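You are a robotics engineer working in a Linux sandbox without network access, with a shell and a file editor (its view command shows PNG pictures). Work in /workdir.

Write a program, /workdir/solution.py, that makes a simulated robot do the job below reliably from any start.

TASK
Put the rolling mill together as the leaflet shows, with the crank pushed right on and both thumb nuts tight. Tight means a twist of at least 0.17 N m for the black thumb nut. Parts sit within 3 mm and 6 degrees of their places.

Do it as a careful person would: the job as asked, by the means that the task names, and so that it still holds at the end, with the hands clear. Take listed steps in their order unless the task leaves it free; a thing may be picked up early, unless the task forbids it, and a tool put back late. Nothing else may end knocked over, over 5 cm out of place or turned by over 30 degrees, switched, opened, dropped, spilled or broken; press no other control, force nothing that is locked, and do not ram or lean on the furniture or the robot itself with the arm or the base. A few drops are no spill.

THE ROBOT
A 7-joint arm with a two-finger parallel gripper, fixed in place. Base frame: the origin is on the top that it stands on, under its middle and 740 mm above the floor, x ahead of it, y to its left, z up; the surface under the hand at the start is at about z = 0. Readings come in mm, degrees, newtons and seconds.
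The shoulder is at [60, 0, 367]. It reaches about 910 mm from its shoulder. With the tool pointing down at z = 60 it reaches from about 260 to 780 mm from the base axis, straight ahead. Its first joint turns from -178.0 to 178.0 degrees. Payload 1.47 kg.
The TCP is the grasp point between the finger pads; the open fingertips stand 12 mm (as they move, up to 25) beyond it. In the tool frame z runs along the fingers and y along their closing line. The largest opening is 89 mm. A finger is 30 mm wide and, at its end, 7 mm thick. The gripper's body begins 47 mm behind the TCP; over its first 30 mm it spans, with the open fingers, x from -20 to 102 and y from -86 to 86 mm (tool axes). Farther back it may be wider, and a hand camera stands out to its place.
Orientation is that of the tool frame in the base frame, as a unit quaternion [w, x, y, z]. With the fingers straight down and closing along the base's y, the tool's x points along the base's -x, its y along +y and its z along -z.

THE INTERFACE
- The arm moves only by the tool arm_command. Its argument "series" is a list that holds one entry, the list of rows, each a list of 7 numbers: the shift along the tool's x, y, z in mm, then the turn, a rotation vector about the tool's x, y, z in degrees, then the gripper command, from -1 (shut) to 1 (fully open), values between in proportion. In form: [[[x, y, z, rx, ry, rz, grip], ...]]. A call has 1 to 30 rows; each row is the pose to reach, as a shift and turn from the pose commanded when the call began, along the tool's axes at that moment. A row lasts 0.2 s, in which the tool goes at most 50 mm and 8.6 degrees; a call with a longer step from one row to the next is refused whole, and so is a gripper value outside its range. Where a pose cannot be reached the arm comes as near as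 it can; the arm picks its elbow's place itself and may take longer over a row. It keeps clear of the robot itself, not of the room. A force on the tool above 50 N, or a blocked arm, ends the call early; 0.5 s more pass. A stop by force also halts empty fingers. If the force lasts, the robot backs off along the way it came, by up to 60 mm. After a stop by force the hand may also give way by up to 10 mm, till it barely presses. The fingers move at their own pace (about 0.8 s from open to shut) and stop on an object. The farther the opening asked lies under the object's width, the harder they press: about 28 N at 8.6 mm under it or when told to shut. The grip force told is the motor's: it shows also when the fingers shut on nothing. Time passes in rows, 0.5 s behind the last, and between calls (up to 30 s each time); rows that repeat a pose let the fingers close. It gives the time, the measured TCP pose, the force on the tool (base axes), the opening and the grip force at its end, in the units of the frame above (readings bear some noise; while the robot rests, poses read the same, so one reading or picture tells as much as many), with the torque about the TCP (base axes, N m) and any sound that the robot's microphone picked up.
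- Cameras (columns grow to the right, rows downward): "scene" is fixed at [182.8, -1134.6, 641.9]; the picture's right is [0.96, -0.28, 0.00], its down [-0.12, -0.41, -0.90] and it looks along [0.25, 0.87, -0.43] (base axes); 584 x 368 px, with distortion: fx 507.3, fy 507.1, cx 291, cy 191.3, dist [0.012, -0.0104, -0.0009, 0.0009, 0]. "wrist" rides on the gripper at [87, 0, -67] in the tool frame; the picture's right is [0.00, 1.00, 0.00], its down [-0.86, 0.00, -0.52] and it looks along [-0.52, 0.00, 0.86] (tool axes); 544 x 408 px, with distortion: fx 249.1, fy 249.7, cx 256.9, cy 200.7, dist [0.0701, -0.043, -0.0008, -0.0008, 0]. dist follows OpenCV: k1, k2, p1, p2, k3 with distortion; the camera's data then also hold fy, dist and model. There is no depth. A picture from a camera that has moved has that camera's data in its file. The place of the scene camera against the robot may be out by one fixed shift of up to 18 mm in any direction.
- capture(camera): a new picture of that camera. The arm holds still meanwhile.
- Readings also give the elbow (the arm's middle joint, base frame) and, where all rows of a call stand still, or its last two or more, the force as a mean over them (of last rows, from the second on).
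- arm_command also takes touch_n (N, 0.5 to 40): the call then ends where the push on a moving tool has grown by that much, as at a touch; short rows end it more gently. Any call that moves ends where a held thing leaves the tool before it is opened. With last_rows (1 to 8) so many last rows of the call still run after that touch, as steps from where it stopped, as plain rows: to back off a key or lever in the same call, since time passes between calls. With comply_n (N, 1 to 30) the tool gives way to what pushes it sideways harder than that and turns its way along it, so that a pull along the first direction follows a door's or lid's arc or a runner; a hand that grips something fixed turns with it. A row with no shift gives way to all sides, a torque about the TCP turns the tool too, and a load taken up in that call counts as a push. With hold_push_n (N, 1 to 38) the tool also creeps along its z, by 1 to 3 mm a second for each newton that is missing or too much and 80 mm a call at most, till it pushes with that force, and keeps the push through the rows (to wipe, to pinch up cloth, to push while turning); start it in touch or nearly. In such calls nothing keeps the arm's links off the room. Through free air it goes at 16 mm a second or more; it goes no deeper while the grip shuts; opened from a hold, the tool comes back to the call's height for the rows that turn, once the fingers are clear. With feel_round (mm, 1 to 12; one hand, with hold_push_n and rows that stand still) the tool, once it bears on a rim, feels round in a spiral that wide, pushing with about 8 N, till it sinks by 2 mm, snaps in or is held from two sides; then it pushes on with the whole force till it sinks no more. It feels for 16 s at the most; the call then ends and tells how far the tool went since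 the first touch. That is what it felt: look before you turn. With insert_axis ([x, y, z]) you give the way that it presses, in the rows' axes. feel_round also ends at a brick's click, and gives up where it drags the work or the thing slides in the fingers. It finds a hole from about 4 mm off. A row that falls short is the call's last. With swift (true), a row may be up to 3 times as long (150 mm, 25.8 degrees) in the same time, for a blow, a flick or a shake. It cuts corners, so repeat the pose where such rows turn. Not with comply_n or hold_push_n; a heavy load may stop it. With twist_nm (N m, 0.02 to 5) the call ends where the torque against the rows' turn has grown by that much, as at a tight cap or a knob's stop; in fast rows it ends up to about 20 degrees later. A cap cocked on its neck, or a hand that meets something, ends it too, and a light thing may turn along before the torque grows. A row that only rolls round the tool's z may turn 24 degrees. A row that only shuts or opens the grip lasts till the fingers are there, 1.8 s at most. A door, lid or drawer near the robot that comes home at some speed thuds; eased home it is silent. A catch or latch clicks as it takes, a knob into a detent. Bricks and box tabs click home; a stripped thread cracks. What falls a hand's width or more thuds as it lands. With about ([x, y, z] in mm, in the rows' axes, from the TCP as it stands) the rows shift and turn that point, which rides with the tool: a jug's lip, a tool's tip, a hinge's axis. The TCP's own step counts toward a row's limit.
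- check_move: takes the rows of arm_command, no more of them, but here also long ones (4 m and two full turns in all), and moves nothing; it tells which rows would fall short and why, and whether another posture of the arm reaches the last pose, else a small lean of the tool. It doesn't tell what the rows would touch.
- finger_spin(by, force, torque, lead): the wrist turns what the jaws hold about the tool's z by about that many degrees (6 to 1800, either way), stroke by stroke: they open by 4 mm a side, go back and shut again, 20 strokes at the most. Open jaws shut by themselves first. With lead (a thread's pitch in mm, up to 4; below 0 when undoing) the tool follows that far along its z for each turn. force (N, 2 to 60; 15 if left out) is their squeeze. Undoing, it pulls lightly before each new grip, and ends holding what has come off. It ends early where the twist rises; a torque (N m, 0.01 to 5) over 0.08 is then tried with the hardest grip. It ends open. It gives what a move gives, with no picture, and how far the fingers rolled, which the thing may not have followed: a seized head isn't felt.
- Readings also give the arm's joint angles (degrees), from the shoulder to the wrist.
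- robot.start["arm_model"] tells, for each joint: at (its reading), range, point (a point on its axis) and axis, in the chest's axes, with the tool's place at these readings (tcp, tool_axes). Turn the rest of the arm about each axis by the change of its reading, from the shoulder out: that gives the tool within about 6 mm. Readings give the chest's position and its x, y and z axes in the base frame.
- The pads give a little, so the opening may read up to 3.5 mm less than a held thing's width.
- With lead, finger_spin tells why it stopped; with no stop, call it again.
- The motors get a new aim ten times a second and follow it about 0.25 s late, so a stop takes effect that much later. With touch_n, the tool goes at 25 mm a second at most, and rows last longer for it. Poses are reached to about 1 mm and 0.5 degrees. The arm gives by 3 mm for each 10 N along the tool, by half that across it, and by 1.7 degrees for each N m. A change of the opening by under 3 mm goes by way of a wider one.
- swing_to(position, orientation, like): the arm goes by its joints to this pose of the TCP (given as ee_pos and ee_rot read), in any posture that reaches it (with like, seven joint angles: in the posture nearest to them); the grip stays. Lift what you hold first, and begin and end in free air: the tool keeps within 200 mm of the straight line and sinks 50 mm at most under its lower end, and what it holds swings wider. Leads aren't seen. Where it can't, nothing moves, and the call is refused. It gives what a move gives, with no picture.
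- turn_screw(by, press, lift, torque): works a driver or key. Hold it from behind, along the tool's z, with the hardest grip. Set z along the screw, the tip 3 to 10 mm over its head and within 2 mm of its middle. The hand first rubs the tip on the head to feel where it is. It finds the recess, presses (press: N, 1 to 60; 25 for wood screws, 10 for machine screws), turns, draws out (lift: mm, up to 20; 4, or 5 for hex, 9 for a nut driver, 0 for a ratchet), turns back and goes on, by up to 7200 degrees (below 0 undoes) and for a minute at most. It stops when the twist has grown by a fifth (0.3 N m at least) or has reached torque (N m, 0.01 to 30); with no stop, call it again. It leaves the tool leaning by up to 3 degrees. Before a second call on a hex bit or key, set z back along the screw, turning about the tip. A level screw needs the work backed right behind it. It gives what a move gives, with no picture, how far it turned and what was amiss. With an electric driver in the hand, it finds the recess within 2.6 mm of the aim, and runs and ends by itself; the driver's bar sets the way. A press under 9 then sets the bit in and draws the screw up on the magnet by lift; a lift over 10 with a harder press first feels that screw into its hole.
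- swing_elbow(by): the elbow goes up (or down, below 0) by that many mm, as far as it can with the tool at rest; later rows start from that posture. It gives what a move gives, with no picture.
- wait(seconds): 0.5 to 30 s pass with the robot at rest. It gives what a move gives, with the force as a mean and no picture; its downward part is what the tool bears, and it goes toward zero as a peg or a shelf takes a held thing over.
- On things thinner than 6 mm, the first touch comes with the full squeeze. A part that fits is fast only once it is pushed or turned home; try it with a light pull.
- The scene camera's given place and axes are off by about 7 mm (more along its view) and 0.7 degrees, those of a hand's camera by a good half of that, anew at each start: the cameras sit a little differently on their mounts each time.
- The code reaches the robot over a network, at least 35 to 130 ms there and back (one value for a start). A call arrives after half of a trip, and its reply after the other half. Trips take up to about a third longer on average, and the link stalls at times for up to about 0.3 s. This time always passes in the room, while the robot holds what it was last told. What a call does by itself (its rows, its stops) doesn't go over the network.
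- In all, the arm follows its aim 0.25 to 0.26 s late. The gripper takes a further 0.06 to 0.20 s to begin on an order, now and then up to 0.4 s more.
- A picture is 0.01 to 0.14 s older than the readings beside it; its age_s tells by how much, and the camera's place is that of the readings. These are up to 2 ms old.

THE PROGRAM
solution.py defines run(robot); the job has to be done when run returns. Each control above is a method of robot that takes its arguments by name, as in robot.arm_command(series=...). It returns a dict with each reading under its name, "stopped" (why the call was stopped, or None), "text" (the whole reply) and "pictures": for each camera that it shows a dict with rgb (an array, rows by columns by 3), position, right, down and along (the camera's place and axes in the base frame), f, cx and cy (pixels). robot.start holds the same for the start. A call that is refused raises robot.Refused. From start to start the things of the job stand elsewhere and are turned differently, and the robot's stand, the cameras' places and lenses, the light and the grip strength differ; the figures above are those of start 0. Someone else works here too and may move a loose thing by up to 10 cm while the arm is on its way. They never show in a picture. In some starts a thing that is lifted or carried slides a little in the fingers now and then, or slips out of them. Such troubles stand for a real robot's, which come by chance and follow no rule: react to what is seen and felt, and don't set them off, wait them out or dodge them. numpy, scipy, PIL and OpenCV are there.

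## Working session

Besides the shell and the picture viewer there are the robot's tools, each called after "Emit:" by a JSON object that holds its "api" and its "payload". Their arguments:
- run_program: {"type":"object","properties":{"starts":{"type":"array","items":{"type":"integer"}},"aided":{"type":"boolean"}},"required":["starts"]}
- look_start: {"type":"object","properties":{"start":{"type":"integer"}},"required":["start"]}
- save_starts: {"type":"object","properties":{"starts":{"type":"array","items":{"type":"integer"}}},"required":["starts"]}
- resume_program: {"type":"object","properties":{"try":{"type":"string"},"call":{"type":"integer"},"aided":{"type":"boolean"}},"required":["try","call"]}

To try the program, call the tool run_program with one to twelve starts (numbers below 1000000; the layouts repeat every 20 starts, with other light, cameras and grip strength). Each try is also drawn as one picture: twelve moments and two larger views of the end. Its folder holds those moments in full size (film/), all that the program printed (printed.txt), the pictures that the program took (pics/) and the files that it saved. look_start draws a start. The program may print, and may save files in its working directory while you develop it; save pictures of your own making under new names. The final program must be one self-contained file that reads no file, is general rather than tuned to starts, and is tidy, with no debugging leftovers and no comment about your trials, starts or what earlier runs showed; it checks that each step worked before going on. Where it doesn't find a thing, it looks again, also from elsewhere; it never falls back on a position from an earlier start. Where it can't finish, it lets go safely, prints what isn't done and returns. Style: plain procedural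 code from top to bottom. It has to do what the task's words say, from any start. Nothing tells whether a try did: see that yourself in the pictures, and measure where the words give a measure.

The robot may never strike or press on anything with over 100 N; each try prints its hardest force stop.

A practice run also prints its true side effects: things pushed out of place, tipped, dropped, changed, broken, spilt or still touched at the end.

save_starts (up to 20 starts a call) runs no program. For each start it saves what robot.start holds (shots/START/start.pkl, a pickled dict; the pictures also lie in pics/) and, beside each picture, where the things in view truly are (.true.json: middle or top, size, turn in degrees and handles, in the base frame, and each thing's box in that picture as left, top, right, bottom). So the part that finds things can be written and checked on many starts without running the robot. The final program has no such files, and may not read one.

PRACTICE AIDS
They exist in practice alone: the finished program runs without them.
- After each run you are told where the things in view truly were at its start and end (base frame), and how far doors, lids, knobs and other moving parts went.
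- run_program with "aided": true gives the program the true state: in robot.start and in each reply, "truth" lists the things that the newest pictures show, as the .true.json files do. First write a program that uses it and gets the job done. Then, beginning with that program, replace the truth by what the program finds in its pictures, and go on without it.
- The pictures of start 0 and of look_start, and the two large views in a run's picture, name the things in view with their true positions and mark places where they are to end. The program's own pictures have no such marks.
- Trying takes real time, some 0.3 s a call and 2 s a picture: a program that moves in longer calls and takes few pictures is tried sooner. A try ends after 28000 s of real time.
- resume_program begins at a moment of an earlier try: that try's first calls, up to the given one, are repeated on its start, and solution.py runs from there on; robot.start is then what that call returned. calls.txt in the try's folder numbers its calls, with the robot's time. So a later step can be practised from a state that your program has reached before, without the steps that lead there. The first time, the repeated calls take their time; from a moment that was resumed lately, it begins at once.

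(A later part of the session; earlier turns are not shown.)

```bash
cd /workdir && cat src/a_head.py src/g_plan.py src/e_arm.py
```

```text
"""Put the rolling mill together as its leaflet shows.

Lengths are in mm and angles in degrees. A pose is a 4x4 matrix. Every part is
a small model of convex solids; its pose is measured by laying the model's
edges over pictures of the hand camera.
"""
import functools
import itertools

import cv2
import numpy as np
from scipy import ndimage
from scipy.spatial import ConvexHull, KDTree
from scipy.spatial.transform import Rotation


# ---------------------------------------------------------------- geometry

X, Y, Z = np.eye(3)
inverse = np.linalg.inv


def unit(v):
    v = np.asarray(v, float)
    return v / (np.linalg.norm(v, axis=-1, keepdims=True) + 1e-12)


def shift(x=0.0, y=0.0, z=0.0):
    pose = np.eye(4)
    pose[:3, 3] = x, y, z
    return pose


def turn(vector):
    pose = np.eye(4)
    pose[:3, :3] = Rotation.from_rotvec(vector, degrees=True).as_matrix()
    return pose


def carry(pose, points):
    return np.asarray(points, float) @ pose[:3, :3].T + pose[:3, 3]


def turn_of(pose):
    return Rotation.from_matrix(pose[:3, :3]).as_rotvec(degrees=True)


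def yaw_of(pose):  #dev
    return np.degrees(np.arctan2(pose[1, 0], pose[0, 0]))  #dev


def angle_between(a, b):
    return np.degrees(np.arccos(np.clip(unit(a) @ unit(b), -1, 1)))


def part_of(step, share):
    return shift(*step[:3, 3] * share) @ turn(turn_of(step) * share)


def differ(a, b):
    """Distance and angle between two poses."""
    return np.linalg.norm(a[:3, 3] - b[:3, 3]), np.linalg.norm(turn_of(inverse(a) @ b))



# ------------------------------------------------------------------ grasps

# Where a part can be pinched: middle, closing line, width, and how much less it is liked.
HOLDS = {
    "frame": [((40 * a, 32 * b, z), X, 16, z / 60) for a in BOTH for b in BOTH for z in (85, 110)],
    "bearing": [((0, 0, 22), X, 24, 0), ((0, 0, 12), X, 24, 1), ((0, 0, 16), Y, 34, 2)] + [((6 * a, 0, 21), Y, 34, 2.5) for a in BOTH],
    "pressure block": [((0, 0, 7), X, 24, 0), ((0, 0, 7), Y, 34, 2), ((0, 0, 6), Z, 12, 3)],
    "long roller": [((-4, 0, 0), Y, 30, 0)],
    "grooved roller": [((-7, 0, 0), Y, 30, 0)],
    "guard": [((-1, 0, 87), Y, 44, 0), ((-1, 0, 98), Y, 44, 0.7), ((0, 0, 90), X, 19, 2), ((0, 0, 14), Y, 44, 3)],
    "plate": [((0, 0, 6), Y, 36, 0), ((40, 35, 6), X, 22, 6), ((40, -35, 6), X, 22, 6)]
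    + [((0, 0, 17), carry(turn(Z * a), X), 8, 2) for a in range(0, 180, 30)],
    "nut": [((0, 0, 10.5), Y, 25, 0), ((0, 0, 8), Y, 25, 1.5), ((0, 0, 7.5), Z, 15, 3)],
    "gear": [((0, 0, 6.5), Y, 48, 0)],
    "handle": [((0, 0, 30), Y, 15, 0), ((0, 0, 46), X, 56, 2)] + [((0, 0, 6.5), carry(turn(Z * a), X), 33, 2) for a in range(0, 180, 30)],
    "crank": [((0, 0, 0), X, 25, 2), ((22, 0, -39.7), Z, 14, 3), ((0, 0, -18), Z, 58, 4)]
    + [((3, 0, 0), carry(turn(X * a), Y), 22, 0) for a in range(-36, 37, 18)],
}
# Where that middle lies on the pads: how far from their end, how far aside, and how much less it is liked.
PAD_SPOTS = [(11, 0, 0), (7, 0, 0.4), (4, 0, 1)] + [(deep, aside * a, cost) for a in BOTH for deep, aside, cost in
                                                     ((6, 6, 0.9), (3, 7, 1.7), (4.5, 10, 1.9), (3, 12, 3.4))]
ROUND = {"long roller": X, "grooved roller": X, "nut": Z, "gear": Z}


def make_choice(kind, tools, widths, costs, rough=False):
    """A choice of grasps: the tool's poses in a part's own axes, the widths held and the costs; only those where the hand fits round it."""
    tools, widths, costs = np.array(tools), np.array(widths), np.array(costs, float)
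    fits = np.isfinite(costs)
    for width in set(widths):
        fits[widths == width] &= distances(hand_model(width + 3), tools[widths == width], MODELS[kind], np.eye(4), 3) > 0.5
    return dict(tools=tools[fits], widths=widths[fits], costs=costs[fits], rough=rough)


@functools.cache
def grasps(kind):
    tools, widths, costs = [], [], []
    for (middle, closing, width, cost), side, (deep, aside, more) in itertools.product(HOLDS[kind], BOTH, PAD_SPOTS):
        square = shift(*middle)
        ahead = X if closing[2] else -Z
        square[:3, :3] = np.transpose([np.cross(closing * side, ahead), closing * side, ahead])
        for angle in np.arange(0, 360, 10):
            tools.append(square @ turn(Y * angle) @ shift(aside, 0, deep - fingertip(width)))
            widths.append(width)
            costs.append(cost + more)
    return make_choice(kind, tools, widths, costs)


def one_grasp(tool, width):
    return dict(tools=tool[None], widths=np.array([width]), costs=np.zeros(1), rough=False)


def rough_grasps(part):
    """Grasps that pinch a part from any side as it lies, for when none of its faces can be met squarely."""
    skin, middles = carry(part["pose"], MODELS[part["kind"]]["skin"]), {hold[0] for hold in HOLDS[part["kind"]]}
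    tools, widths, costs = [], [], []
    for middle, yaw, lean in itertools.product(middles, range(0, 360, 15), range(-60, 61, 15)):
        square = shift(*carry(part["pose"], middle)) @ turn(Z * yaw) @ turn(Y * (180 + lean))
        for deep, aside, cost in PAD_SPOTS:
            points = carry(inverse(square), skin) - (aside, 0, deep)
            points = points[(np.abs(points[:, 0]) < 15) & (np.abs(points[:, 2] + 19) < 19)]
            low, high = (points[:, 1].min(), points[:, 1].max()) if len(points) else (0, 0)
            if 8 < high - low < 70:
                skew = angle_between(points[points[:, 1] > high - 1.5].mean(0) - points[points[:, 1] < low + 1.5].mean(0), Y)
                tools.append(inverse(part["pose"]) @ square @ shift(aside, (low + high) / 2, deep - fingertip(high - low)))
                widths.append(round(high - low))
                costs.append(cost + (skew / 12) ** 2 if skew < 40 else np.inf)
    return make_choice(part["kind"], tools, widths, costs, rough=True)


def like_poses(kind, pose):
    """The poses in which a part looks and works the same."""
    step = 10 if "roller" in kind else MODELS[kind]["period"] or 10
    return [pose @ turn(ROUND.get(kind, Z) * angle) for angle in range(0, 360, step)]


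def holds_at(kind, poses, way, others, choice=None, fall=0):
    """The table of a choice of grasps (rows) on a part at any of the poses (columns), with a first guess at their costs.
    The way lists the shifts that take the part clear of its place. Fall is how far above it the part may be let go."""
    choice = choice or grasps(kind)
    given = len(choice["tools"]) == 1
    tools = np.array(poses)[None] @ choice["tools"][:, None]
    along, places = tools[..., :3, 2], tools[..., :3, 3]
    lean = np.degrees(np.arccos(np.clip(-along[..., 2], -1, 1)))
    wrist = places - 247 * along - now["shoulder"]
    axial = np.sum(wrist * along, -1)
    stretch = np.hypot(axial, np.linalg.norm(wrist - axial[..., None] * along, axis=-1) - 76)
    facing = np.arctan2(tools[..., 1, 0] + tools[..., 0, 1], tools[..., 0, 0] - tools[..., 1, 1])
    twist = np.abs((np.degrees(np.arctan2(wrist[..., 1], wrist[..., 0]) - facing) + 180) % 360 - 180)
    x, y, z, height = np.moveaxis(tools[..., 2, :], -1, 0)
    widths = choice["widths"][:, None]
    clear = height - [min(8, carry(pose, MODELS[kind]["corners"])[:, 2].min()) for pose in poses]
    clear += np.min([fingertip(widths) * z - 15 * abs(x) - (widths / 2 + 7) * abs(y), 103 * x - 56 * z - 3, -56 * x - 68 * z - 3], 0)
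    rise = np.clip(2.5 - clear, 0, fall)
    tools[..., 2, 3] += rise
    costs = (lean / 30) ** 2 + (twist / 160) ** 4 + (np.maximum(stretch - 600, 0) / 35) ** 2 + (np.maximum(280 - stretch, 0) / 50) ** 2
    costs += rise / 3 + shunned(tools) + 4 * np.maximum(stretch - 644, 0)
    costs[(lean > 66) | (twist > 167) | (stretch > 649) | (clear + rise < 1.2)] = np.inf
    return dict(kind=kind, poses=poses, way=way, others=others, choice=choice, tools=tools, guesses=costs,
                costs=costs.copy(), sifted=np.isinf(costs) | given, slack=1.5 * given, tried={})


def cramped(least):
    return np.where(least < 1.2, np.inf, np.maximum(0, 6 - least) ** 2 / 8)


def sift_holds(table, elsewhere):
    """Add to the guessed costs of the most promising entries how cramped the shut hand is."""
    rows, columns = np.nonzero(~table["sifted"])
    best = np.argpartition(table["costs"][rows, columns] + elsewhere[rows], min(150, len(rows) - 1))[:151]
    widths = table["choice"]["widths"][rows[best]]
    for width in set(widths):
        entries = rows[best[widths == width]], columns[best[widths == width]]
        table["costs"][entries] += cramped(room(table["tools"][entries], None, width, table["others"], most=6))
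        table["sifted"][entries] = True


def try_hold(table, row, column):
    """Check one entry of such a table for reach and room all the way in and out, and put its true cost in."""
    kind, tool = table["kind"], table["tools"][row, column]
    grip, width = inverse(table["choice"]["tools"][row]), table["choice"]["widths"][row]
    part = dict(kind=kind, pose=tool @ grip)
    drawn = [shift(*step) @ tool for step in [(0, 0, 0), *table["way"]]]
    backs = [tool @ shift(z=-back) for back in (0, 10, 25, 50, STAND_OFF)]
    joints, reached = postures(drawn + backs)
    openings = np.minimum(width + np.array([18, 11, 6]), FULL_OPENING)
    rooms = np.zeros(len(openings))
    if reached.all():
        rooms += [room(backs, joints[len(drawn):], opening, table["others"] + [part], most=10).min() for opening in openings]
    best = np.argmax(rooms + 0.05 * openings)
    least = min(rooms[best], room(drawn, joints[:len(drawn)], width, table["others"], most=10).min())
    table["costs"][row, column] = table["guesses"][row, column] + cramped(least + table["slack"])
    if np.isinf(table["costs"][row, column]):
        table["costs"] += 0.4 * (np.einsum("rcij,ij->rc", table["tools"][..., :3, :3], tool[:3, :3]) > 2.98)
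    table["tried"][row, column] = dict(pose=part["pose"], grip=grip, width=width, rough=table["choice"]["rough"],
                                       column=column, opening=openings[best], way=table["way"],
                                       clear_posture=joints[len(drawn) - 1], back_posture=joints[-1])


def choose_grasp(*tables):
    """The best grasp that works in all the tables: its entry in each of them, or None."""
    for _ in range(400):
        least = [tables[0]["choice"]["costs"]] + [table["costs"].min(1) for table in tables]
        totals = sum(least)
        if not np.isfinite(totals).any():
            break
        row = int(totals.argmin())
        entries = [(table, row, int(table["costs"][row].argmin())) for table in tables]
        unsifted = [k for k, (table, row, column) in enumerate(entries) if not table["sifted"][row, column]]
        untried = [entry for entry in entries if entry[1:] not in entry[0]["tried"]]
        if unsifted:
            k = unsifted[-1]
            sift_holds(tables[k], sum(least[:k + 1] + least[k + 2:]))
        elif untried:
            try_hold(*untried[-1])
        else:
            return [dict(table["tried"][row, column], cost=totals[row]) for table, row, column in entries]

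# --------------------------------------------------------------------- arm

class Trouble(Exception):
    """A step could not be done as planned."""


awkward = []


def balk(tool, why):
    """Give a move up, and mark the tool's pose as one to shun."""
    awkward.append(tool)
    raise Trouble(why)


def shunned(tools):
    """A cost for tool poses like those that have given trouble; the second time rules them out."""
    times = np.zeros(tools.shape[:-2])
    for tool in awkward:
        near = np.linalg.norm(tools[..., :3, 3] - tool[:3, 3], axis=-1) < STAND_OFF + 25
        times += near & (np.sum(tools[..., :3, :3] * tool[:3, :3], (-2, -1)) > 2.85)
    return np.where(times < 2, 4 * times, np.inf)


def reading(reply):
    """Keep what a reply tells about the arm."""
    w, x, y, z = reply["ee_rot"]
    tool = shift(*reply["ee_pos"] - now["bias"])
    tool[:3, :3] = Rotation.from_quat([x, y, z, w]).as_matrix()
    now.update(tool=tool, gap=reply["finger_gap"], joints=np.array(reply["joint angles"], float),
               force=np.array(reply.get("mean force", reply["ft_force"]), float), stopped=reply["stopped"])
    now["thuds"] += "thud" in reply["text"]
    return reply


def arm_poses(joints):
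    """For rows of joint angles: the tool's poses, and each joint's point and axis."""
    arm = now["arm"]
    chain = np.tile(now["chest"], (len(joints), 1, 1))
    points, axes = [], []
    for i, (point, axis) in enumerate(zip(np.array(arm["point"]), unit(arm["axis"]))):
        points.append(chain[:, :3, :3] @ point + chain[:, :3, 3])
        axes.append(chain[:, :3, :3] @ axis)
        link = np.tile(np.eye(4), (len(joints), 1, 1))
        link[:, :3, :3] = Rotation.from_rotvec(np.outer(joints[:, i] - arm["at"][i], axis), degrees=True).as_matrix()
        link[:, :3, 3] = point - link[:, :3, :3] @ point
        chain = chain @ link
    tool = shift(*arm["tcp"])
    tool[:3, :3] = np.transpose(arm["tool_axes"])
    return chain @ tool, np.stack(points, 1), np.stack(axes, 1)


def postures(poses, seed=None):
    """Joint angles for tool poses, with the elbow up, and whether each is reached with room to spare."""
    poses = np.asarray(poses)
    low, high = np.transpose(now["arm"]["range"]) + np.array([[8, 5, 110, 29, 60, 25, 7], [-8, -5, -110, -4, -60, -25, -7]])
    if seed is None:
        wrist = poses[:, :3, 3] - 247 * poses[:, :3, 2] - now["shoulder"]
        bearing = np.degrees(np.arctan2(wrist[:, 1], wrist[:, 0]))
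        joints = np.tile([0.0, 15, 0, 110, 0, 55, 0], (len(poses), 1))
        joints[:, 0] = bearing
        facing = np.degrees(np.arctan2(poses[:, 1, 0] + poses[:, 0, 1], poses[:, 0, 0] - poses[:, 1, 1]))
        joints[:, 6] = (bearing - facing + 180) % 360 - 180
    else:
        joints = np.array(np.broadcast_to(seed, (len(poses), 7)))
    for _ in range(24):
        joints = np.clip(joints, low, high)
        tools, points, axes = arm_poses(joints)
        twist = Rotation.from_matrix(poses[:, :3, :3] @ tools[:, :3, :3].transpose(0, 2, 1)).as_rotvec()
        miss = np.c_[poses[:, :3, 3] - tools[:, :3, 3], 250 * twist]
        if np.abs(miss).max() < 0.2:
            break
        rates = np.concatenate([np.cross(axes, tools[:, None, :3, 3] - points), 250 * axes], 2)
        stiffness = np.where((joints <= low) | (joints >= high), 1e3, [1, 1, 8, 1, 1, 1, 1]) * 60.0
        normal = rates @ rates.transpose(0, 2, 1) + stiffness[:, :, None] * np.eye(7)
        step = np.degrees(np.linalg.solve(normal, rates @ miss[:, :, None])[:, :, 0])
        joints = joints + step / np.maximum(1, np.abs(step).max(1, keepdims=True) / 25)
    return np.clip(joints, low, high), np.abs(miss).max(1) < 1.5


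def posture_at(pose):
    return postures([pose])[0][0]


def room(poses, joints, gap, others, held=None, most=25.0):
    """For each tool pose, how far arm, hand and held part stay from the table and other things, up to a limit."""
    poses = np.asarray(poses)
    bodies = [(hand_model(round(gap)), poses)] + ([(MODELS[held["kind"]], poses @ held["grip"])] if held else [])
    least = np.full(len(poses), float(most))
    for model, at in bodies:
        least = np.minimum(least, (at[:, 2, :3] @ model["corners"].T).min(1) + at[:, 2, 3])
        for thing in others:
            least = np.minimum(least, distances(model, at, MODELS[thing["kind"]], thing["pose"], float(most)))
    if joints is None:
        return least
    _, points, axes = arm_poses(joints)
    balls = [(poses[:, :3, 3] - back * poses[:, :3, 2], 48) for back in (200, 247)]
    balls += [(points[:, 4] - back * axes[:, 4], 62) for back in (0, 60, 120, 180, 240, 300)]
    for centres, radius in balls:
        least = np.minimum(least, centres[:, 2] - radius)
        for thing in others:
            if thing["kind"] in ("frame", "easel", "guard", "stand"):
                least = np.minimum(least, -inside(thing, centres) - radius)
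    return least


def between(a, b, pace=46.0, turning=8.0):
    """Poses on the straight way from a to b, a row apart."""
    step = inverse(a) @ b
    n = max(1, int(np.ceil(max(np.linalg.norm(step[:3, 3]) / pace, np.linalg.norm(turn_of(step)) / turning))))
    return [a @ part_of(step, k / n) for k in range(1, n + 1)]


def arrived(reply, aim):
    """Keep track of the arm after a move toward an aim. True if the move was not cut short."""
    reading(reply)
    slipped = now["held"] and abs(now["gap"] - now["held"]["gap"]) > 4
    whole = not (now["stopped"] or slipped or "out of reach" in reply["text"])
    now["aim"] = aim @ part_of(inverse(aim) @ now["tool"], 0.3) if whole and aim is not None else now["tool"]
    if slipped:
        raise Trouble("it slipped in the fingers or out of them")
    return whole


def follow(poses, opening=None, **options):
    """Send the tool through poses, one a row. True if it got to the last one."""
    if opening is not None:
        now["opening"] = opening
    grip = float(np.clip(2 * now["opening"] / FULL_OPENING - 1, -1, 1))
    while poses:
        steps = [inverse(now["aim"]) @ pose for pose in poses[:30]]
        steps = list(itertools.takewhile(lambda step: np.linalg.norm(turn_of(step)) < 150, steps))
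        rows = [[*map(float, step[:3, 3]), *map(float, turn_of(step)), grip] for step in steps]
        aim, poses = poses[len(steps) - 1], poses[len(steps):]
        if not arrived(now["robot"].arm_command(series=[rows], **options), None if "hold_push_n" in options else aim):
            return False
    return True


def through(poses, pace=46.0):
    """Send the tool from one pose straight to the next."""
    return follow([row for a, b in zip([now["aim"], *poses], poses) for row in between(a, b, pace)])


def straight(goal, opening=None, pace=46.0, **options):
    return follow(between(now["aim"], goal, pace), opening, **options)


def azimuth_of(point):
    return np.degrees(np.arctan2(*(point[:2] - now["shoulder"][:2])[::-1]))


def upright_tool(azimuth, radius, height, twist):
    """The tool pointing down; with no twist its camera is on the side away from the robot."""
    return shift(*now["shoulder"][:2], height) @ turn(Z * azimuth) @ shift(radius) @ turn(Z * twist) @ turn(X * 180)


def raised(pose, joints, height):
    """A pose and its posture with the tool lifted to a height, straightened on the way and kept from the ends of its reach."""
    place, along, lift = pose[:3, 3], pose[:3, 2], height - pose[2, 3]
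    if lift < 12:
        return pose, joints
    pose = shift(*place) @ turn(unit(np.cross(along, -Z)) * np.clip(lift / 4 - 10, 0, angle_between(along, -Z))) @ shift(*-place) @ pose
    out = (place - 247 * pose[:3, 2] - now["shoulder"]) * (1, 1, 0)
    move = unit(out) * np.clip(np.clip(np.linalg.norm(out), 290, 620) - np.linalg.norm(out), -lift * 0.8, lift / 2) + lift * Z
    joints = postures([shift(*move) @ pose], joints)[0]
    return arm_poses(joints)[0][0], joints[0]


def joint_way(first, last, pitch=2):
    return np.linspace(first, last, int(np.abs(last - first).max() / pitch) + 2)


SLOPES = [(130, 130), (130, 190), (130, 220), (130, 250), (160, 250), (190, 225), (190, 250)]


def lowest_way(goal, joints, gap):
    """The lowest free way to a pose: where its swing begins and where it ends, each with its posture.
    It may be as tight as its two ends are only near them."""
    start, first, held, ways = now["aim"], now["joints"], now["held"], []
    ends, wide = np.array([start, goal]), 20 + (MODELS[held["kind"]]["radius"] / 3 if held else 0)
    tight = room(ends, np.array([first, joints]), gap, things, held, 20) - 1.5
    near = np.linalg.norm((goal - start)[:2, 3]) < 130
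    slopes = [pair if start[2, 3] < goal[2, 3] else pair[::-1] for pair in SLOPES]
    for heights in [(0, 0)] * int(near) + slopes * bool(held) + [(height, height) for height in (190, 250, 320, 380, 440)]:
        up, over = raised(start, first, heights[0]), raised(goal, joints, heights[1])
        rise, across, fall = between(start, up[0], 22, 4), joint_way(up[1], over[1]), between(over[0], goal, 22, 4)
        poses = np.vstack([rise, arm_poses(across)[0], fall])
        way = np.vstack([np.linspace(first, up[1], len(rise)), across, np.linspace(over[1], joints, len(fall))])
        rooms = room(poses, way, gap, things, held, wide + 1)
        needs = np.minimum(wide, (tight + 0.2 * np.linalg.norm(poses[:, None, :2, 3] - ends[:, :2, 3], axis=2)).min(1))
        sag = ends[:, 2, 3].min() - poses[:, 2, 3].min()
        if rooms.min() >= min(*tight, 4):
            ways.append((min((rooms - needs).min(), 4 - sag / 4), up, over))
        if ways and ways[-1][0] >= 0:
            break
    if not ways:
        balk(goal, "no free way")
    return max(ways, key=lambda way: way[0])[1:]


def swing(goal, joints):
    """Go to a pose by the joints, in legs so short that each stays near a straight line. True if nothing stopped the arm."""
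    for legs in range(int(np.abs(joints - now["joints"]).max() / 150) + 1, 8):
        way = np.linspace(now["joints"], joints, 8 * legs + 1)
        poses = arm_poses(way)[0]
        places = poses[:, :3, 3]
        off = places[:-1] - np.vstack([np.linspace(a, b, 8, endpoint=False) for a, b in zip(places[::8], places[8::8])])
        if np.linalg.norm(off, axis=1).max() < 150 and off[:, 2].min() > -35:
            break
    for leg, posture in zip(np.reshape([*poses[1:-1], goal], (-1, 8, 4, 4)), way[8::8]):
        pose = leg[-1]
        x, y, z, w = Rotation.from_matrix(pose[:3, :3]).as_quat()
        was = now["joints"]  #dev
        try:
            reply = now["robot"].swing_to(position=(pose[:3, 3] + now["bias"]).tolist(), orientation=[w, x, y, z], like=posture.tolist())
            there = arrived(reply, pose)
        except now["robot"].Refused:
            log("  REFUSED", now["joints"].round(), posture.round(), sys.exc_info()[1])  #dev
            there = through(leg)
        finally:  #dev
            if np.abs(now["joints"] - posture).max() > 10: log("  SWUNG", was.round(), posture.round(), now["joints"].round(), now["stopped"])  #dev
        if not there:
            return False
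    return True


def travel(goal, joints, opening=None):
    """Take the tool to a pose and the arm to a posture: straight up, across by the joints, and straight down."""
    opening = now["opening"] if opening is None else opening
    for _ in range(3):
        up, over = lowest_way(goal, joints, now["gap"] if now["held"] else opening)
        risen = up[0] is now["aim"] and opening == now["opening"] or straight(up[0], opening)
        if not risen and (now["stopped"] or not swing(*up)):
            balk(goal, f"stopped on the way: {now['stopped']}")
        if np.abs(up[1] - now["joints"]).max() < 10:
            break
    if not swing(*over) or over[0] is not goal and not straight(goal) and now["stopped"]:
        balk(goal, f"stopped on the way: {now['stopped']}")
    if differ(now["tool"], goal)[0] > 4:
        log("LATE", np.round(differ(now["tool"], goal), 1), now["joints"].round(), joints.round())  #dev
        swing(goal, joints)
    if differ(now["tool"], goal)[0] > 6:
        log("SHORT", np.round(differ(now["tool"], goal), 1), now["joints"].round(), joints.round())  #dev
        now["aim"] = now["tool"]
        balk(goal, "the arm falls short")
    if np.abs(now["joints"] - joints).max() > 15: log("  DRIFT", joints.round(), now["joints"].round())  #dev


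def begin(robot):
    """Note the arm's build and where it stands."""
    chest = shift(*robot.start["chest position"])
    chest[:3, :3] = np.transpose(robot.start["chest axes"])
    arm = robot.start["arm_model"]
    now.update(robot=robot, arm=arm, chest=chest, shoulder=carry(chest, arm["point"][0]), opening=FULL_OPENING, held=None, retreat=[], thuds=0,
               mishaps=(Trouble, robot.Refused, ValueError))
    reading(robot.start)
    now["aim"] = now["tool"]
```

```bash
cd /workdir && cat src/d_find.py src/f_look.py; cat my/dev.py my/devhooks.py
```

```text
# ----------------------------------------------------------------- finding

WANTED = {"plate": 1, "guard": 1, "gear": 2, "handle": 1, "long roller": 1, "grooved roller": 1, "crank": 1,
          "bearing": 4, "pressure block": 2, "nut": 2}
BERTHS = {"roller tray": [(kind, shift(0, y, 28) @ turn(Z * yaw)) for kind in ("long roller", "grooved roller") for y in (34, 99) for yaw in (0, 180)],
          "gear tray": [("gear", shift(x, -40, 16)) for x in (-85, 0)]}
doubts = []


def known(kind):
    return next(thing for thing in things if thing["kind"] == kind)


def lacking(kind):
    return sum(thing["kind"] == kind for thing in things) < WANTED[kind]


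def merit_of(thing):
    return thing["merit"]


def inside(thing, points):
    return depth_in(MODELS[thing["kind"]]["solids"], carry(inverse(thing["pose"]), points))


def fixed_things():
    return [thing for thing in things if thing["kind"] not in WANTED or thing.get("seated")]


def loose_things():
    return [thing for thing in things if thing["kind"] in WANTED and not thing.get("seated")]


def floors_for(kind, place):
    """The heights at which a part may rest near a place: on the table, a tray or the mill."""
    heights, margin = {0, 8, 12} if "roller" in kind else {0, 8}, 40 if kind == "plate" else 15
    for thing in fixed_things():
        here = carry(inverse(thing["pose"]), place)[:2]
        heights |= {round(thing["pose"][2, 3] + solid["high"][2]) for solid in MODELS[thing["kind"]]["solids"]
                    if np.all((here > solid["low"][:2] - margin) & (here < solid["high"][:2] + margin))}
    return np.array(sorted(heights))


def find_frame(pictures):
    grid, votes = vote(pictures, (400, 100), 640, 70, 8)
    blue = ndimage.uniform_filter(votes[..., PAINTS.index("blue")] ** 2, 11)
    place = grid[np.unravel_index(blue.argmax(), blue.shape)]
    views = best_views(pictures, place, 5)
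    if blue.max() > 0.3 and views:
        pose = search("frame", place, views, [np.eye(4)], np.zeros(1), 48, 4)[0][1]
        starts = [pose, pose @ turn(Z * 180), pose @ shift(-29) @ turn(Z * 180)]
        poses = [refine("frame", start, views, ON_TABLE, (5, 3, 2, 1.5)) for start in starts]
        return max(poses, key=lambda pose: agreement("frame", pose, views))


def plain_oblongs(pictures, length, width, count):
    """Poses of the best plain-coloured oblongs of that size on the table, clear of what is known."""
    grid, votes = vote(pictures, centre_of(known("frame")), 600, 12, 8)
    plain = votes[..., 0] * (np.maximum(np.abs(grid[..., 0]) - 170, np.abs(grid[..., 1] - 45) - 205) > 0)
    for thing in things:
        plain *= inside(thing, grid) < -10
    offsets = np.stack(np.meshgrid(*[np.arange(-280, 281, 8)] * 2, indexing="ij"), -1)
    yaws, merits = np.arange(0, 180, 3), []
    for yaw in yaws:
        out = (np.abs(offsets @ turn(Z * yaw)[:2, :2]) - (length / 2, width / 2)).max(-1)
        core, border = out < 0, (out >= 0) & (out < 30)
        merits.append(cv2.filter2D(plain, -1, core / core.sum() - 0.5 * border / border.sum(), borderType=cv2.BORDER_CONSTANT))
    merits = np.array(merits)
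    for _ in range(count):
        k, i, j = np.unravel_index(merits.argmax(), merits.shape)
        yield shift(*grid[i, j, :2]) @ turn(Z * yaws[k])
        merits[:, np.linalg.norm(grid - grid[i, j], axis=2) < 0.8 * width] = -1


def find_easel(pictures):
    def best(starts):
        poses = [refine("leaflet", start, pictures, ON_TABLE, (10, 7, 4, 2, 1.5)) for start in starts]
        return max((dict(kind="easel", pose=pose, merit=agreement("leaflet", pose, pictures)) for pose in poses), key=merit_of)

    easel = best(place @ turn(Z * yaw) @ shift(y=-95) for place in plain_oblongs(pictures, 420, 190, 2) for yaw in (0, 180))
    return best(easel["pose"] @ shift(x, y) for x in range(-120, 121, 20) for y in (-12, 0, 12))


def fit_tray(kind, place, pictures, offsets, yaws, screens):
    views = best_views(pictures, place[:3, 3], 5, screens) or pictures
    starts = [place @ shift(x, y) @ turn(Z * yaw) for x in offsets for y in offsets for yaw in yaws]
    poses = [refine(kind, start, views, ON_TABLE, (8, 5, 3, 1.5)) for start in starts]
    return max((dict(kind=kind, pose=pose, merit=agreement(kind, pose, views, screens)) for pose in poses), key=merit_of)


def find_trays(pictures, places):
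    """Which tray lies at which of two places, and how it is turned."""
    for offsets in ([0], range(-50, 51, 25)):
        pairs = [[fit_tray(kind, place, pictures, offsets, (0, 90, 180, 270), things) for kind, place in zip(BERTHS, order)]
                 for order in (places, places[::-1])]
        trays = max(pairs, key=lambda pair: sum(map(merit_of, pair)))
        if min(map(merit_of, trays)) > 0.45:
            break
    return trays


def follow_trays(pictures):
    """Fit a tray anew where the pictures show that it has been shifted."""
    for tray in [thing for thing in things if "tray" in thing["kind"]]:
        screens = [thing for thing in things if thing is not tray]
        seen = sum(outline(MODELS[tray["kind"]], tray["pose"], picture, 300, screens)[3] for picture in pictures)
        log("   tray", round(seen, 2), round(agreement(tray["kind"], tray["pose"], pictures, screens), 2)) if seen > 0.6 else 0  #dev
        if seen > 0.6 and agreement(tray["kind"], tray["pose"], pictures, screens) < 0.2:
            found = fit_tray(tray["kind"], tray["pose"], pictures, range(-120, 121, 30), (-20, 0, 20), screens)
            log("   TRAY", np.round(differ(found["pose"], tray["pose"])), found["merit"])  #dev
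            if found["merit"] > 0.35:
                tray.update(found)


def paint_spots(pictures, middle, reach, screens):
    """For each paint, the places where the pictures agree on a patch of it, the clearest first."""
    layers = [vote(pictures, middle, reach, height, 4, screens) for height in (12, 28, 50, 100, 142)]
    spots, grid = {}, layers[0][0]
    away = carry(turn(Z * -now["ahead"]), grid - now["shoulder"])[..., :2]
    in_reach = (away[..., 0] > -60) & (np.linalg.norm(away, axis=2) < 910)
    for k, paint in enumerate(PAINTS[1:], 1):
        width = {"blue": 7, "yellow": 2.5}.get(paint, 1.3)
        strength = np.array([ndimage.gaussian_filter(votes[..., k] ** 2, width) for _, votes in layers])
        strength -= 1.5 * ndimage.grey_opening(strength.max(0), int(4 * width + 10))
        best = strength.max(0)
        peaks = np.argwhere((best == ndimage.maximum_filter(best, int(4 * width + 3))) & (best > 0.05))
        spots[paint] = [(best[i, j], layers[strength[:, i, j].argmax()][0][i, j])
                        for i, j in sorted(peaks.tolist(), key=lambda peak: -best[tuple(peak)]) if in_reach[i, j]]
    return spots


def paint_share(kind, pose, pictures, screens):
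    model = MODELS[kind]
    points, values = carry(pose, model["core"]), [[0]]
    for picture in pictures:
        pixels = project(picture, points)
        seen = in_view(picture, pixels) & ~screened(points, eye_of(picture), screens)
        values.append(sample(paints(picture), pixels, cv2.INTER_NEAREST)[seen, PAINTS.index(model["paint"])] / 255)
    return np.concatenate(values).mean()


def sunk(thing):
    """How deep a thing would stick in the table or a tray."""
    corners = carry(thing["pose"], MODELS[thing["kind"]]["corners"])
    floors = [8 * (inside(tray, corners * (1, 1, 0) + 4 * Z) > 2) for tray in things if "tray" in tray["kind"]]
    return max((floor - corners[:, 2]).max() for floor in [0, *floors])


def alike(a, b):
    """Whether two guesses are much the same."""
    return a["kind"] == b["kind"] and np.linalg.norm(centre_of(a) - centre_of(b)) < 15 and abs(a["pose"][2, 2] - b["pose"][2, 2]) < 0.5


def mistrust(thing):
    return min(0.24, 0.08 * sum(alike(thing, doubted) for doubted in doubts)) + 0.03 * max(0, sunk(thing) - 3)


def judge(kind, pose, pictures, screens):
    """A thing refined from a first guess, with how well the pictures bear it out."""
    pose = refine(kind, pose, pictures, screens=screens)
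    edges, paint = agreement(kind, pose, pictures, screens), paint_share(kind, pose, pictures, screens)
    if kind == "long roller":
        edges *= min(1, 0.5 + 2 * agreement("long shaft", pose, pictures, screens))
    thing = dict(kind=kind, pose=pose, merit=edges * min(1, 0.4 + 1.5 * paint), views=pictures, sure=False)
    thing.update(edges=edges, paint=paint)  #dev
    thing["merit"] -= mistrust(thing)
    return thing


FLIPS = [turn(180 * axis) for axis in (X, Y, Z)]
NUDGES = [turn(6 * a * axis) @ shift(*3 * a * np.roll(axis, 1)) for axis in (X, Y, Z) for a in BOTH]


def settle(guess, rivals, screens):
    """Of a guess, its rivals, its look-alikes and the poses near them, the one that explains most of the pictures."""
    kind, views, pose = guess["kind"], guess["views"], guess["pose"]
    middle = shift(*MODELS[kind]["middle"])

    def changed(change):
        return refine(kind, pose @ middle @ change @ inverse(middle), views, spreads=(4, 2.5, 1.5, 1), screens=screens)

    def worth(pose):
        return proof(kind, pose, views, screens, 0.35 + mistrust(dict(kind=kind, pose=pose)))

    pose = max([pose, *rivals, *map(changed, NUDGES)], key=worth)
    if kind not in ("pressure block", "gear"):
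        pose = max([pose, *map(changed, FLIPS)], key=worth)
    pose = max([pose, *map(changed, NUDGES)], key=worth)
    if kind == "guard" and pose[2, 0] < -0.9:
        pose = max([pose, changed(FLIPS[0])], key=lambda pose: worth(pose) + 0.3 * yellow_within(kind, pose, views))
    return judge(kind, pose, views, screens)


def overlap(thing, others):
    """Whether a thing would stick in one of the others. The easel is hollow, so what is plainly seen may reach into it."""
    points = carry(thing["pose"], MODELS[thing["kind"]]["skin"])
    near = [o for o in others if np.linalg.norm(centre_of(o) - centre_of(thing)) < MODELS[o["kind"]]["radius"] + MODELS[thing["kind"]]["radius"]
            and (o["kind"] != "easel" or thing.get("merit", 0) < 0.5)]
    deep = 6.5 if thing["kind"] == "crank" else 4.5
    return any(max(inside(o, points).max(), inside(thing, carry(o["pose"], MODELS[o["kind"]]["skin"])).max()) > deep
               or np.linalg.norm(centre_of(o) - centre_of(thing)) < 15 for o in near)


def leanings(kind):
    """The ways a part may lie, also with one side up on a tray's edge or against something."""
    model, rests = MODELS[kind], []
    for rest in model["rests"]:
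        upright = abs(rest[2, 2]) > 0.999
        sides = range(0, max(1, model["period"]) if upright else 360, 60 if upright else 90)
        rests += [rest] + [turn(carry(turn(Z * side), X * 18)) @ rest for side in sides]
    return rests


def find_parts(pictures, wanted, middle, reach, closely=0, hints=()):
    """Look round a place for parts of the wanted kinds, besides the known things; the likeliest come first.
    Closely is the number of patches to try in all ways of leaning, in place of a quick look at many."""
    screens = [t for t in fixed_things() if "tray" not in t["kind"]]
    spots, guesses = paint_spots(pictures, middle, reach, screens), []
    for kind in wanted:
        model = MODELS[kind]
        taken = screens + [t for t in things if t["kind"] in WANTED]
        free = [place for _, place in spots[model["paint"]] if all(inside(t, place) < (0 if closely else -4) for t in taken)]
        free = sorted(free[:2 * closely], key=lambda place: np.linalg.norm(place - middle))[:closely] or free[:{"dark": 16, "bronze": 9}.get(model["paint"], 4)]
        starts = [*hints] + [tray["pose"] @ berth for tray in things for k, berth in BERTHS.get(tray["kind"], ()) if k == kind]
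        rests, span, pitch = (leanings(kind), model["radius"] / 2, 2.25) if closely else (model["rests"], 18, 3)
        span, pitch = (9, pitch) if model["radius"] < 30 else (span, max(pitch, span / 10))
        for place in free:
            views = best_views(pictures, place, 4, screens)
            found = views and search(kind, place, views, rests, floors_for(kind, place), span, pitch)
            guesses += [judge(kind, pose, pictures if closely else views, screens) for score, pose in found[:6 if closely else 2] if score > 0.1]
        for pose in starts:
            views = pictures if closely else best_views(pictures, centre_of(dict(kind=kind, pose=pose)), 4, screens)
            guesses.append(judge(kind, pose, views, screens))
    chosen = []
    for guess in sorted(guesses, key=merit_of, reverse=True):
        if guess["merit"] > 0.25 and not overlap(guess, things + chosen):
            rivals = [other["pose"] for other in guesses
                      if other["kind"] == guess["kind"] and other["merit"] > guess["merit"] - 0.2 and overlap(other, [guess])]
            often = sum(other["kind"] == guess["kind"] for other in chosen) > WANTED[guess["kind"]]
            settled = guess if often else settle(guess, rivals, screens)
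            chosen.append(guess if overlap(settled, things + chosen) else settled)
    return sorted(chosen, key=merit_of, reverse=True)


def leads_for(kind, pictures):
    """Where a missing part may lie: its likeliest fits, and the clearest patches of its paint that nothing explains."""
    solid, middle = [t for t in things if "tray" not in t["kind"]], centre_of(known("frame"))
    leads = find_parts(pictures, [kind], middle, 620)[:2]
    for strength, place in paint_spots(pictures, middle, 620, solid)[MODELS[kind]["paint"]]:
        tried = [t for t in doubts if t["kind"] == kind and t["merit"] < 0.45]
        fresh = all(np.linalg.norm(centre_of(t) - place) > 50 for t in leads + tried) and all(inside(t, place) < -12 for t in solid)
        if strength > 0.1 and place[2] < 60 and fresh:
            leads.append(dict(kind=kind, pose=shift(*place - MODELS[kind]["middle"]), merit=min(0.44, 0.6 * strength), sure=False))
    return sorted(leads, key=merit_of, reverse=True)[:4]


# ----------------------------------------------------------------- looking

def snap():
    """A new picture. The camera's place also shows the steady offset of the tool's readings."""
    picture = make_picture(now["robot"].capture(camera="wrist")["pictures"]["wrist"], now["gap"])
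    tool = picture["told"] @ inverse(LENS_ON_TOOL)
    now["bias"] = now["bias"] + 0.15 * (now["tool"] - tool)[:3, 3]
    now["tool"] = tool
    return picture


ARCS = [(370, -90, range(-72, 79, 25)), (580, 90, range(80, -71, -15))]


def sweep(radius, twist, azimuths):
    """Pictures of the table from an arc that passes above the leaflet."""
    pictures = []
    for azimuth in azimuths:
        pose = upright_tool(now["ahead"] + azimuth, radius, 322, twist)
        travel(pose, posture_at(pose))
        pictures.append(snap())
    return pictures


def look_at(target, distance, earlier=(), apart=70):
    """Take a picture of a place from near by, from another side than the earlier pictures."""
    outward, screens = azimuth_of(target), [t for t in things if np.linalg.norm(centre_of(t) - target) > 12]
    around = target + 14 * np.vstack([np.eye(3), -np.eye(3)[:2]])
    poses, costs = [], []
    for bearing, slant, far in itertools.product(range(-150, 151, 30), (31.1, 47, -28), (1, 1.35)):
        lens = shift(*target) @ turn(Z * (outward + bearing)) @ turn(Y * (180 + slant)) @ turn(Z * -90) @ shift(z=-distance * far)
        sides = [angle_between((eye_of(p) - target)[:2], (lens[:3, 3] - target)[:2]) for p in earlier]
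        poses.append(lens @ inverse(LENS_ON_TOOL))
        costs.append(differ(poses[-1], now["aim"])[1] / 40 + 6 * (far - 1) + {31.1: 0, 47: 1.5, -28: 2}[slant]
                     + max(0, apart - min(sides, default=apart)) / 8 + 2 * screened(around, lens[:3, 3], screens).sum())
    joints, reached = postures(poses)
    reached &= np.abs(joints[:, 0] - now["ahead"]) < 92
    costs = np.array(costs) + np.abs(joints[:, 6] - now["joints"][6]) / 100 + shunned(np.array(poses))
    costs += np.maximum(np.abs(joints[:, 3] - 100) - 50, 0) / 5
    gap = now["gap"] if now["held"] else FULL_OPENING
    for k in np.flatnonzero(reached)[np.argsort(costs[reached])]:
        if room(poses[k][None], joints[k][None], gap, things, now["held"])[0] > 18:
            travel(poses[k], joints[k], None if now["held"] else gap)
            return snap()
    raise Trouble("no free view")


def views_of(place, count, distance, apart):
    """Pictures of a place from several sides."""
    views = []
    for _ in range(count):
        views.append(look_at(place, distance, views, apart))
    return views
exec(open('my/load.py').read())
for f in('a_head','b_solid','c_parts','d_sight','d_match'): exec(open(f'src/{f}.py').read())
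now['shoulder']=np.array([60,0,367.])
def overlay(kind,T,p,sc=3,pad=12,gam=.7,screens=()):
    pts,uv,_,_=outline(MODELS[kind],T,p,400,screens)
    if len(uv)==0: return np.zeros((9,9,3),np.uint8)
    a=np.maximum(uv.min(0)-pad,0).astype(int); b=(uv.max(0)+pad).astype(int)
    im=p['rgb'][a[1]:b[1],a[0]:b[0],::-1]
    if sc>20: sc=sc/max(im.shape)
    im=cv2.resize(((im/255.)**gam*255).astype(np.uint8),None,fx=sc,fy=sc,interpolation=cv2.INTER_CUBIC)
    for q in (uv-a+.5)*sc-.5: cv2.circle(im,(int(round(q[0])),int(round(q[1]))),1,(0,255,0),-1)
    return im
def calibrated(s):
    now['mount']=np.eye(4)
    P=[make_picture(p,88.8) for p in load(survey_dir(s))]; now['white']=white_of(P)
    tr=[x for x in truth(s) if 'frame' in x['name']][0]
    T=shift(*tr['centre'][:2])@turn(Z*tr['yaw'])@shift(14.6)
    refine('frame',T,best_views(P,np.array(tr['centre']),8),np.array([.1,.1,0,0,0,1.]),(4,3,2.5,1.5,1),calibrate=True)
    return P
def ortho(P,T,xr,yr,z,sc,n=3,grid=20):
    loc=np.stack(np.meshgrid(np.arange(xr[0],xr[1],1/sc),np.arange(yr[1],yr[0],-1/sc),[z*1.]),-1)[:,:,0]; W=carry(T,loc)
    acc=0;cnt=0
    for p in P:
        uv=project(p,W); w=in_view(p,uv)*(300/np.linalg.norm(W-eye_of(p),axis=2))**n
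        acc=acc+sample(p['rgb'],uv,cv2.INTER_CUBIC)*w[...,None];cnt=cnt+w
    im=(acc/(cnt[...,None]+1e-12))[...,::-1].astype(np.uint8); g=im.copy()
    for u in range(int(np.ceil(xr[0]/grid))*grid,xr[1],grid):
        x=int((u-xr[0])*sc); cv2.line(g,(x,0),(x,9999),(0,255,0),1); [cv2.putText(i,str(u),(x+1,10),0,.33,(255,255,255),1) for i in(im,g)]
    for v in range(int(np.ceil(yr[0]/grid))*grid,yr[1],grid):
        y=int((yr[1]-v)*sc); cv2.line(g,(0,y),(9999,y),(0,255,0),1); [cv2.putText(i,str(v),(1,y-1),0,.33,(255,255,255),1) for i in(im,g)]
    return cv2.addWeighted(im,.75,g,.25,0)
exec(open('src/d_find.py').read())
def log(*a): print('   ',*a)
NAMES={'frame':'rolling mill frame','plate':'mill top plate','guard':'yellow gear guard','gear':'brass adjusting gear','handle':'red adjusting handle','long roller':'long shaft roller','grooved roller':'grooved roller','crank':'rolling mill crank','bearing':'bronze bearing block','pressure block':'steel pressure block','nut':'black thumb nut'}
def report(found,tr,allofthem=False):
    used=set(); line=[]
    for t in found:
        c=centre_of(t); d,i=min((np.linalg.norm(c-x['centre']),i) for i,x in enumerate(tr)); x=tr[i]
        tilt=angle_between(t['pose'][:3,2],Z)
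        ok=d<8 and x['name']==NAMES[t['kind']]
        if ok: used.add(i)
        if ok and not t.get('spare') and d<3 and not allofthem: line.append(f"{t['kind'][:4]} {t['merit']:.2f}/{d:.1f}"); continue
        if t['merit']>.3 or ok or not t.get('spare'): print(f"   {'ok ' if ok else 'BAD'} {'spare' if t.get('spare') else ''} {t['kind']} {c.round()} m={t['merit']:.2f} e={t['edges']:.2f} p={t['paint']:.2f} c={t.get('coarse',0):.2f} tilt {tilt:.0f} | {x['name']} d={d:.1f} tilt {x['tilt']}")
    print('   '+' '.join(line))
    for i,x in enumerate(tr):
        if i not in used and 'frame' not in x['name']: print('   MISSED',x['name'],x['centre'],x['tilt'])
for f in open("my/pieces").read().split()[6:]: exec(open(f).read())
exec(open('my/mock.py').read())
STANDING=things[0]
def reset(): things[:]=[STANDING]
exec(open("my/scene.py").read())
def state(d,tag='0'):
    st=pickle.load(open(glob.glob(f'{d}/state_{tag}_*')[0],'rb')); now.update(st['now']); things[:]=st['things']; return st
def pics(d,n=99):
    return [make_picture(loadpic(f),88.8) for f in sorted(glob.glob(d+'/pics/*wrist.png'))[:n]]


# dev hooks
import os, sys, pickle, time, builtins, json


def log(*a):
    with open("log.txt", "a") as f:
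        builtins.print(*a, file=f)


def print(*a):
    log("!!", *a)
    if "NOT DONE" in str(a[0]).upper() or os.path.exists("/workdir/my/loud"):
        builtins.print(*a, flush=True)


class Counted:
    def __init__(s, robot, calls):
        s.robot, s.calls, s.Refused, s.start = robot, calls, robot.Refused, robot.start
        s.cmd = None
        s.d = json.load(open("/workdir/my/fake.json")).get(os.getcwd().split("start")[-1], 0) if os.path.exists("/workdir/my/fake.json") else 0
        s.F = shift(60) @ turn(Z * s.d) @ shift(-60)
        if s.d:
            s.start = s.fake(dict(s.start))
            a = s.start["arm_model"] = dict(s.start["arm_model"])
            a.update(at=[a["at"][0] + s.d, *a["at"][1:]], point=carry(s.F, np.array(a["point"])), axis=np.array(a["axis"]) @ s.F[:3, :3].T,
                     tcp=carry(s.F, np.array(a["tcp"])), tool_axes=np.array(a["tool_axes"]) @ s.F[:3, :3].T)
            things[0]["pose"] = s.F

    def quat(s, q, sign):
        x, y, z, w = (Rotation.from_rotvec([0, 0, sign * s.d], degrees=True) * Rotation.from_quat([*q[1:], q[0]])).as_quat()
        return [w, x, y, z]

    def fake(s, r):
        if "ee_pos" in r:
            r.update({"ee_pos": carry(s.F, np.array(r["ee_pos"])), "ee_rot": s.quat(r["ee_rot"], 1), "joint angles": [r["joint angles"][0] + s.d, *r["joint angles"][1:]]})
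        r["pictures"] = {n: dict(p, position=carry(s.F, np.array(p["position"])), **{k: s.F[:3, :3] @ p[k] for k in ("right", "down", "along")}) for n, p in r.get("pictures", {}).items()}
        return r

    def __getattr__(s, name):
        def call(**k):
            s.calls += 1
            if s.d and name == "swing_to":
                k = dict(position=carry(inverse(s.F), np.array(k["position"])).tolist(), orientation=s.quat(k["orientation"], -1), like=[k["like"][0] - s.d, *k["like"][1:]])
            r = getattr(s.robot, name)(**k)
            r = s.fake(dict(r)) if s.d else r
            if "clock" in r:
                now["clock"], now["text"] = r["clock"], r["text"]
            extra = ""
            if "ee_pos" in r:
                w, x, y, z = r["ee_rot"]
                T = shift(*r["ee_pos"]); T[:3, :3] = Rotation.from_quat([x, y, z, w]).as_matrix()
                if name == "arm_command" and not r["stopped"] and s.cmd is not None and set(k) <= {"series", "touch_n"}:
                    row = k["series"][0][-1]
                    s.cmd = s.cmd @ shift(*row[:3]) @ turn(np.array(row[3:6]))
                    extra = f"ERR {(T - s.cmd)[:3, 3].round(2).tolist()} {turn_of(T @ inverse(s.cmd)).round(2).tolist()} "
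                else:
                    s.cmd = T
            with open("trace.txt", "a") as f:
                f.write(extra)
                f.write(f"{s.calls} {name} { {a: b for a, b in k.items() if a != 'series'} } rows={len(k['series'][0]) if 'series' in k else 0} | " + r["text"].replace("\n", " | ")[:700] + "\n")
            return r
        return call


def slim(x):
    if isinstance(x, dict):
        return {k: slim(v) for k, v in x.items() if k not in ("shades", "grain", "paints", "robot", "mishaps", "tools", "guesses")}
    return [slim(v) for v in x] if isinstance(x, list) else x


def lean(t):
    return {k: v for k, v in t.items() if k != "views"}


def note(tag, picture):
    pickle.dump(dict(tag=tag, picture=slim(picture), things=[lean(t) for t in things], tool=now["tool"], gap=now["gap"], mount=now["mount"], white=now["white"],
                     held=now["held"] and lean(now["held"])), open(f"note_{now['robot'].calls:04d}_{tag}.pkl", "wb"))


def save(tag):
    pickle.dump(dict(now=slim(now), things=slim(things), calls=now["robot"].calls, tag=tag, doubts=slim(doubts), awkward=awkward), open(f"state_{tag}_{now['robot'].calls}.pkl", "wb"))


def dev_begin(robot):
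    if os.path.exists("/workdir/my/resume.txt"):
        state = pickle.load(open(open("/workdir/my/resume.txt").read().strip(), "rb"))
        now.update(state["now"], robot=Counted(robot, state["calls"]), mishaps=(Trouble, robot.Refused, ValueError))
        things[:] = state["things"]
        reading(robot.start)
        now.setdefault("retreat", []); known("frame").setdefault("seated", True); known("frame").setdefault("sure", True)
        for t in things: t.setdefault("sure", False)
        doubts[:] = state.get("doubts", []); awkward[:] = state.get("awkward", []); now.setdefault("thuds", 0)
        now["aim"] = now["tool"]
        return state["tag"]
    begin(Counted(robot, 0))
    now["clock"] = 0


_pick, _print, _dropped, _stuck = pick, print, set(), []
_rng = np.random.default_rng(int(os.getcwd().split("start")[-1]) if "start" in os.getcwd() else 0)


def print(*a):
    _print(*a)
    _stuck.append(str(a[0]))
    if len(_stuck) >= 5 and all("no way to grasp" in s for s in _stuck[-5:]):
        builtins.print("Not done (dev cut):", _stuck[-1])
        raise SystemExit


def pick(part, hold):
    _pick(part, hold)
    if not os.path.exists("/workdir/my/stress.txt"):
        return
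    key = sum(bool(t.get("seated")) for t in things)
    if key in _dropped or _rng.random() > (0.25 if part["kind"] in ("bearing", "pressure block") else 0.5 if key < 13 else 0.8):
        return
    _dropped.add(key)
    if _rng.random() < 0.45:
        log("  STRESS low", now["tool"][:3, 3].round())
        follow([now["aim"]], min(now["gap"] + 14, FULL_OPENING))
    else:
        way = (centre_of(known("frame")) - now["aim"][:3, 3]) * (1, 1, 0)
        pose = shift(*way * _rng.uniform(0.1, 0.8) + Z * _rng.uniform(60, 130)) @ now["aim"]
        for _ in range(8):
            joints = postures([pose])[0][0]
            if room([pose, shift(*unit(way) * 60) @ pose], None, now["gap"] + 14, things, part).min() > 15:
                break
            pose = shift(z=25) @ pose
        travel(pose, joints)
        log("  STRESS high", now["tool"][:3, 3].round())
        follow([shift(*unit(way) * 15 * k) @ now["aim"] for k in (1, 2, 3, 4)], min(now["gap"] + 14, FULL_OPENING))
```

```bash
cd /workdir && grep -n "no place" runs/046_start180/log.txt | head -2; grep -n -B45 -m1 "no place" runs/046_start180/log.txt | cut -c1-220; ls runs/046_start180 | head -40
```

```text
269:!! nut: no place to put it down
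270:!! nut: no place to put it down
224-  look 6 nut [495.  53.  25.] [('', 0.69, [529.0, 18.0, 144.0], 179), ('', 0.49, [675.0, -47.0, 22.0], 98), ('', 0.29, [624.0, 157.0, 20.0], 55)]
225-   tray 1.0 0.69
226-  look 3 nut [529.  18. 144.] [('', 0.71, [529.0, 17.0, 144.0], 173)]
227-  sits [11.1 21.8  9.9] 172.9
228- nut aside=True cost 45.1 lean 66 call 492 t=931
229-  confirm flat=False merit 0.77 moved 6.6 [5.  9.3] tilt 178
230-!! nut: it doesn't lie as it seemed to
231-   tray 0.8 0.59
232-   tray 0.83 0.71
233-  look 3 nut [529.  17. 144.] [('', 0.75, [529.0, 18.0, 139.0], 1)]
234-  sits [ 11.1  23.3 -10.1] 1.0
235- nut aside=False cost 2.8 lean 1 call 502 t=952
236-  confirm flat=False merit 0.78 moved 0.2 [0.1 0.3] tilt 1
237-  grasp off [ 0.5  0.1 -0.2] gap 24.5 of 25 force [-0.21  0.05  0.  ]
238-  closed 0.48 [ 0.2  0.3 -0. ] 0.0
239-  grip 0.56 drop 0  
240-  frame merit 0.85 moved [0.1 0.2] 0.1
241-   firm [0.1 0.1] 0.0
242-  insert off [-0.2  0.4 -9.4] False force [-0.1 -0.2 -1. ] gap 24.5
243-!! nut: it won't go in
244-  grip 0.59 drop 0  
245-  frame merit 0.84 moved [-0.3 -0. ] 0.1
246-   firm [-0.1 -0. ] 0.0
247-  insert off [ 0.1 -0.2 -9.9] False force [-0.1 -0.6 -1.2] gap 24.5
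248-!! nut: it won't go in
249-  grip 0.47 drop 0  
250-  put down short -4.3 True force [-0.7  0.8  0.1] tilt 0
251-   tray 0.95 0.59
252-  look 3 nut [ 433. -143.   11.] [('', 0.67, [433.0, -143.0, 17.0], 174)]
253- nut aside=True cost 41.2 lean 64 call 533 t=1004
254-  confirm flat=False merit 0.68 moved 0.6 [0.5 1. ] tilt 174
255-  grasp off [ 0.9 -0.2 -0.3] gap 23.4 of 25 force [0.18 0.24 0.08]
256-  closed 0.71 [-0.7 -0.5 -0. ] 0.0
257-!! nut: it slipped in the fingers or out of them
258-   tray 2.79 0.69
259-  look 6 nut [ 454. -156.   25.] [('', 0.68, [421.0, -151.0, 20.0], 90), ('', 0.37, [494.0, -23.0, 24.0], 63)]
260-   tray 0.84 0.7
261-  look 3 nut [ 421. -151.   20.] [('', 0.72, [421.0, -151.0, 21.0], 89)]
262- nut aside=False cost 12.3 lean 33 call 560 t=1054
263-  confirm flat=True merit 0.81 moved 0.4 [0.4 1.2] tilt 90
264-  grasp off [ 1.  -0.8 -1.5] gap 24.8 of 25 force [ 0.   -0.08  1.15]
265-  closed 0.63 [ 0.2 -0.2  0. ] 0.0
266-  grip 0.41 drop 0  
267-  TURNED 0.54 3
268-!! nut: it has turned in the fingers
269:!! nut: no place to put it down
calls.txt
film
film.png
log.txt
note_0040_before.pkl
note_0044_closed.pkl
note_0057_hunt.pkl
note_0061_examine.pkl
note_0061_examine2.pkl
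note_0064_before.pkl
note_0068_closed.pkl
note_0073_hover.pkl
note_0078_after.pkl
note_0082_before.pkl
note_0086_closed.pkl
note_0091_hover.pkl
note_0096_after.pkl
note_0100_before.pkl
note_0104_closed.pkl
note_0117_hunt.pkl
note_0125_examine.pkl
note_0125_examine2.pkl
note_0128_before.pkl
note_0132_closed.pkl
note_0137_hover.pkl
note_0142_after.pkl
note_0146_before.pkl
note_0150_closed.pkl
note_0155_hover.pkl
note_0160_after.pkl
note_0163_before.pkl
note_0173_examine.pkl
note_0173_examine2.pkl
note_0177_examine.pkl
note_0177_examine2.pkl
note_0180_before.pkl
note_0184_closed.pkl
note_0190_hover.pkl
note_0194_feel.pkl
note_0196_feel.pkl
```

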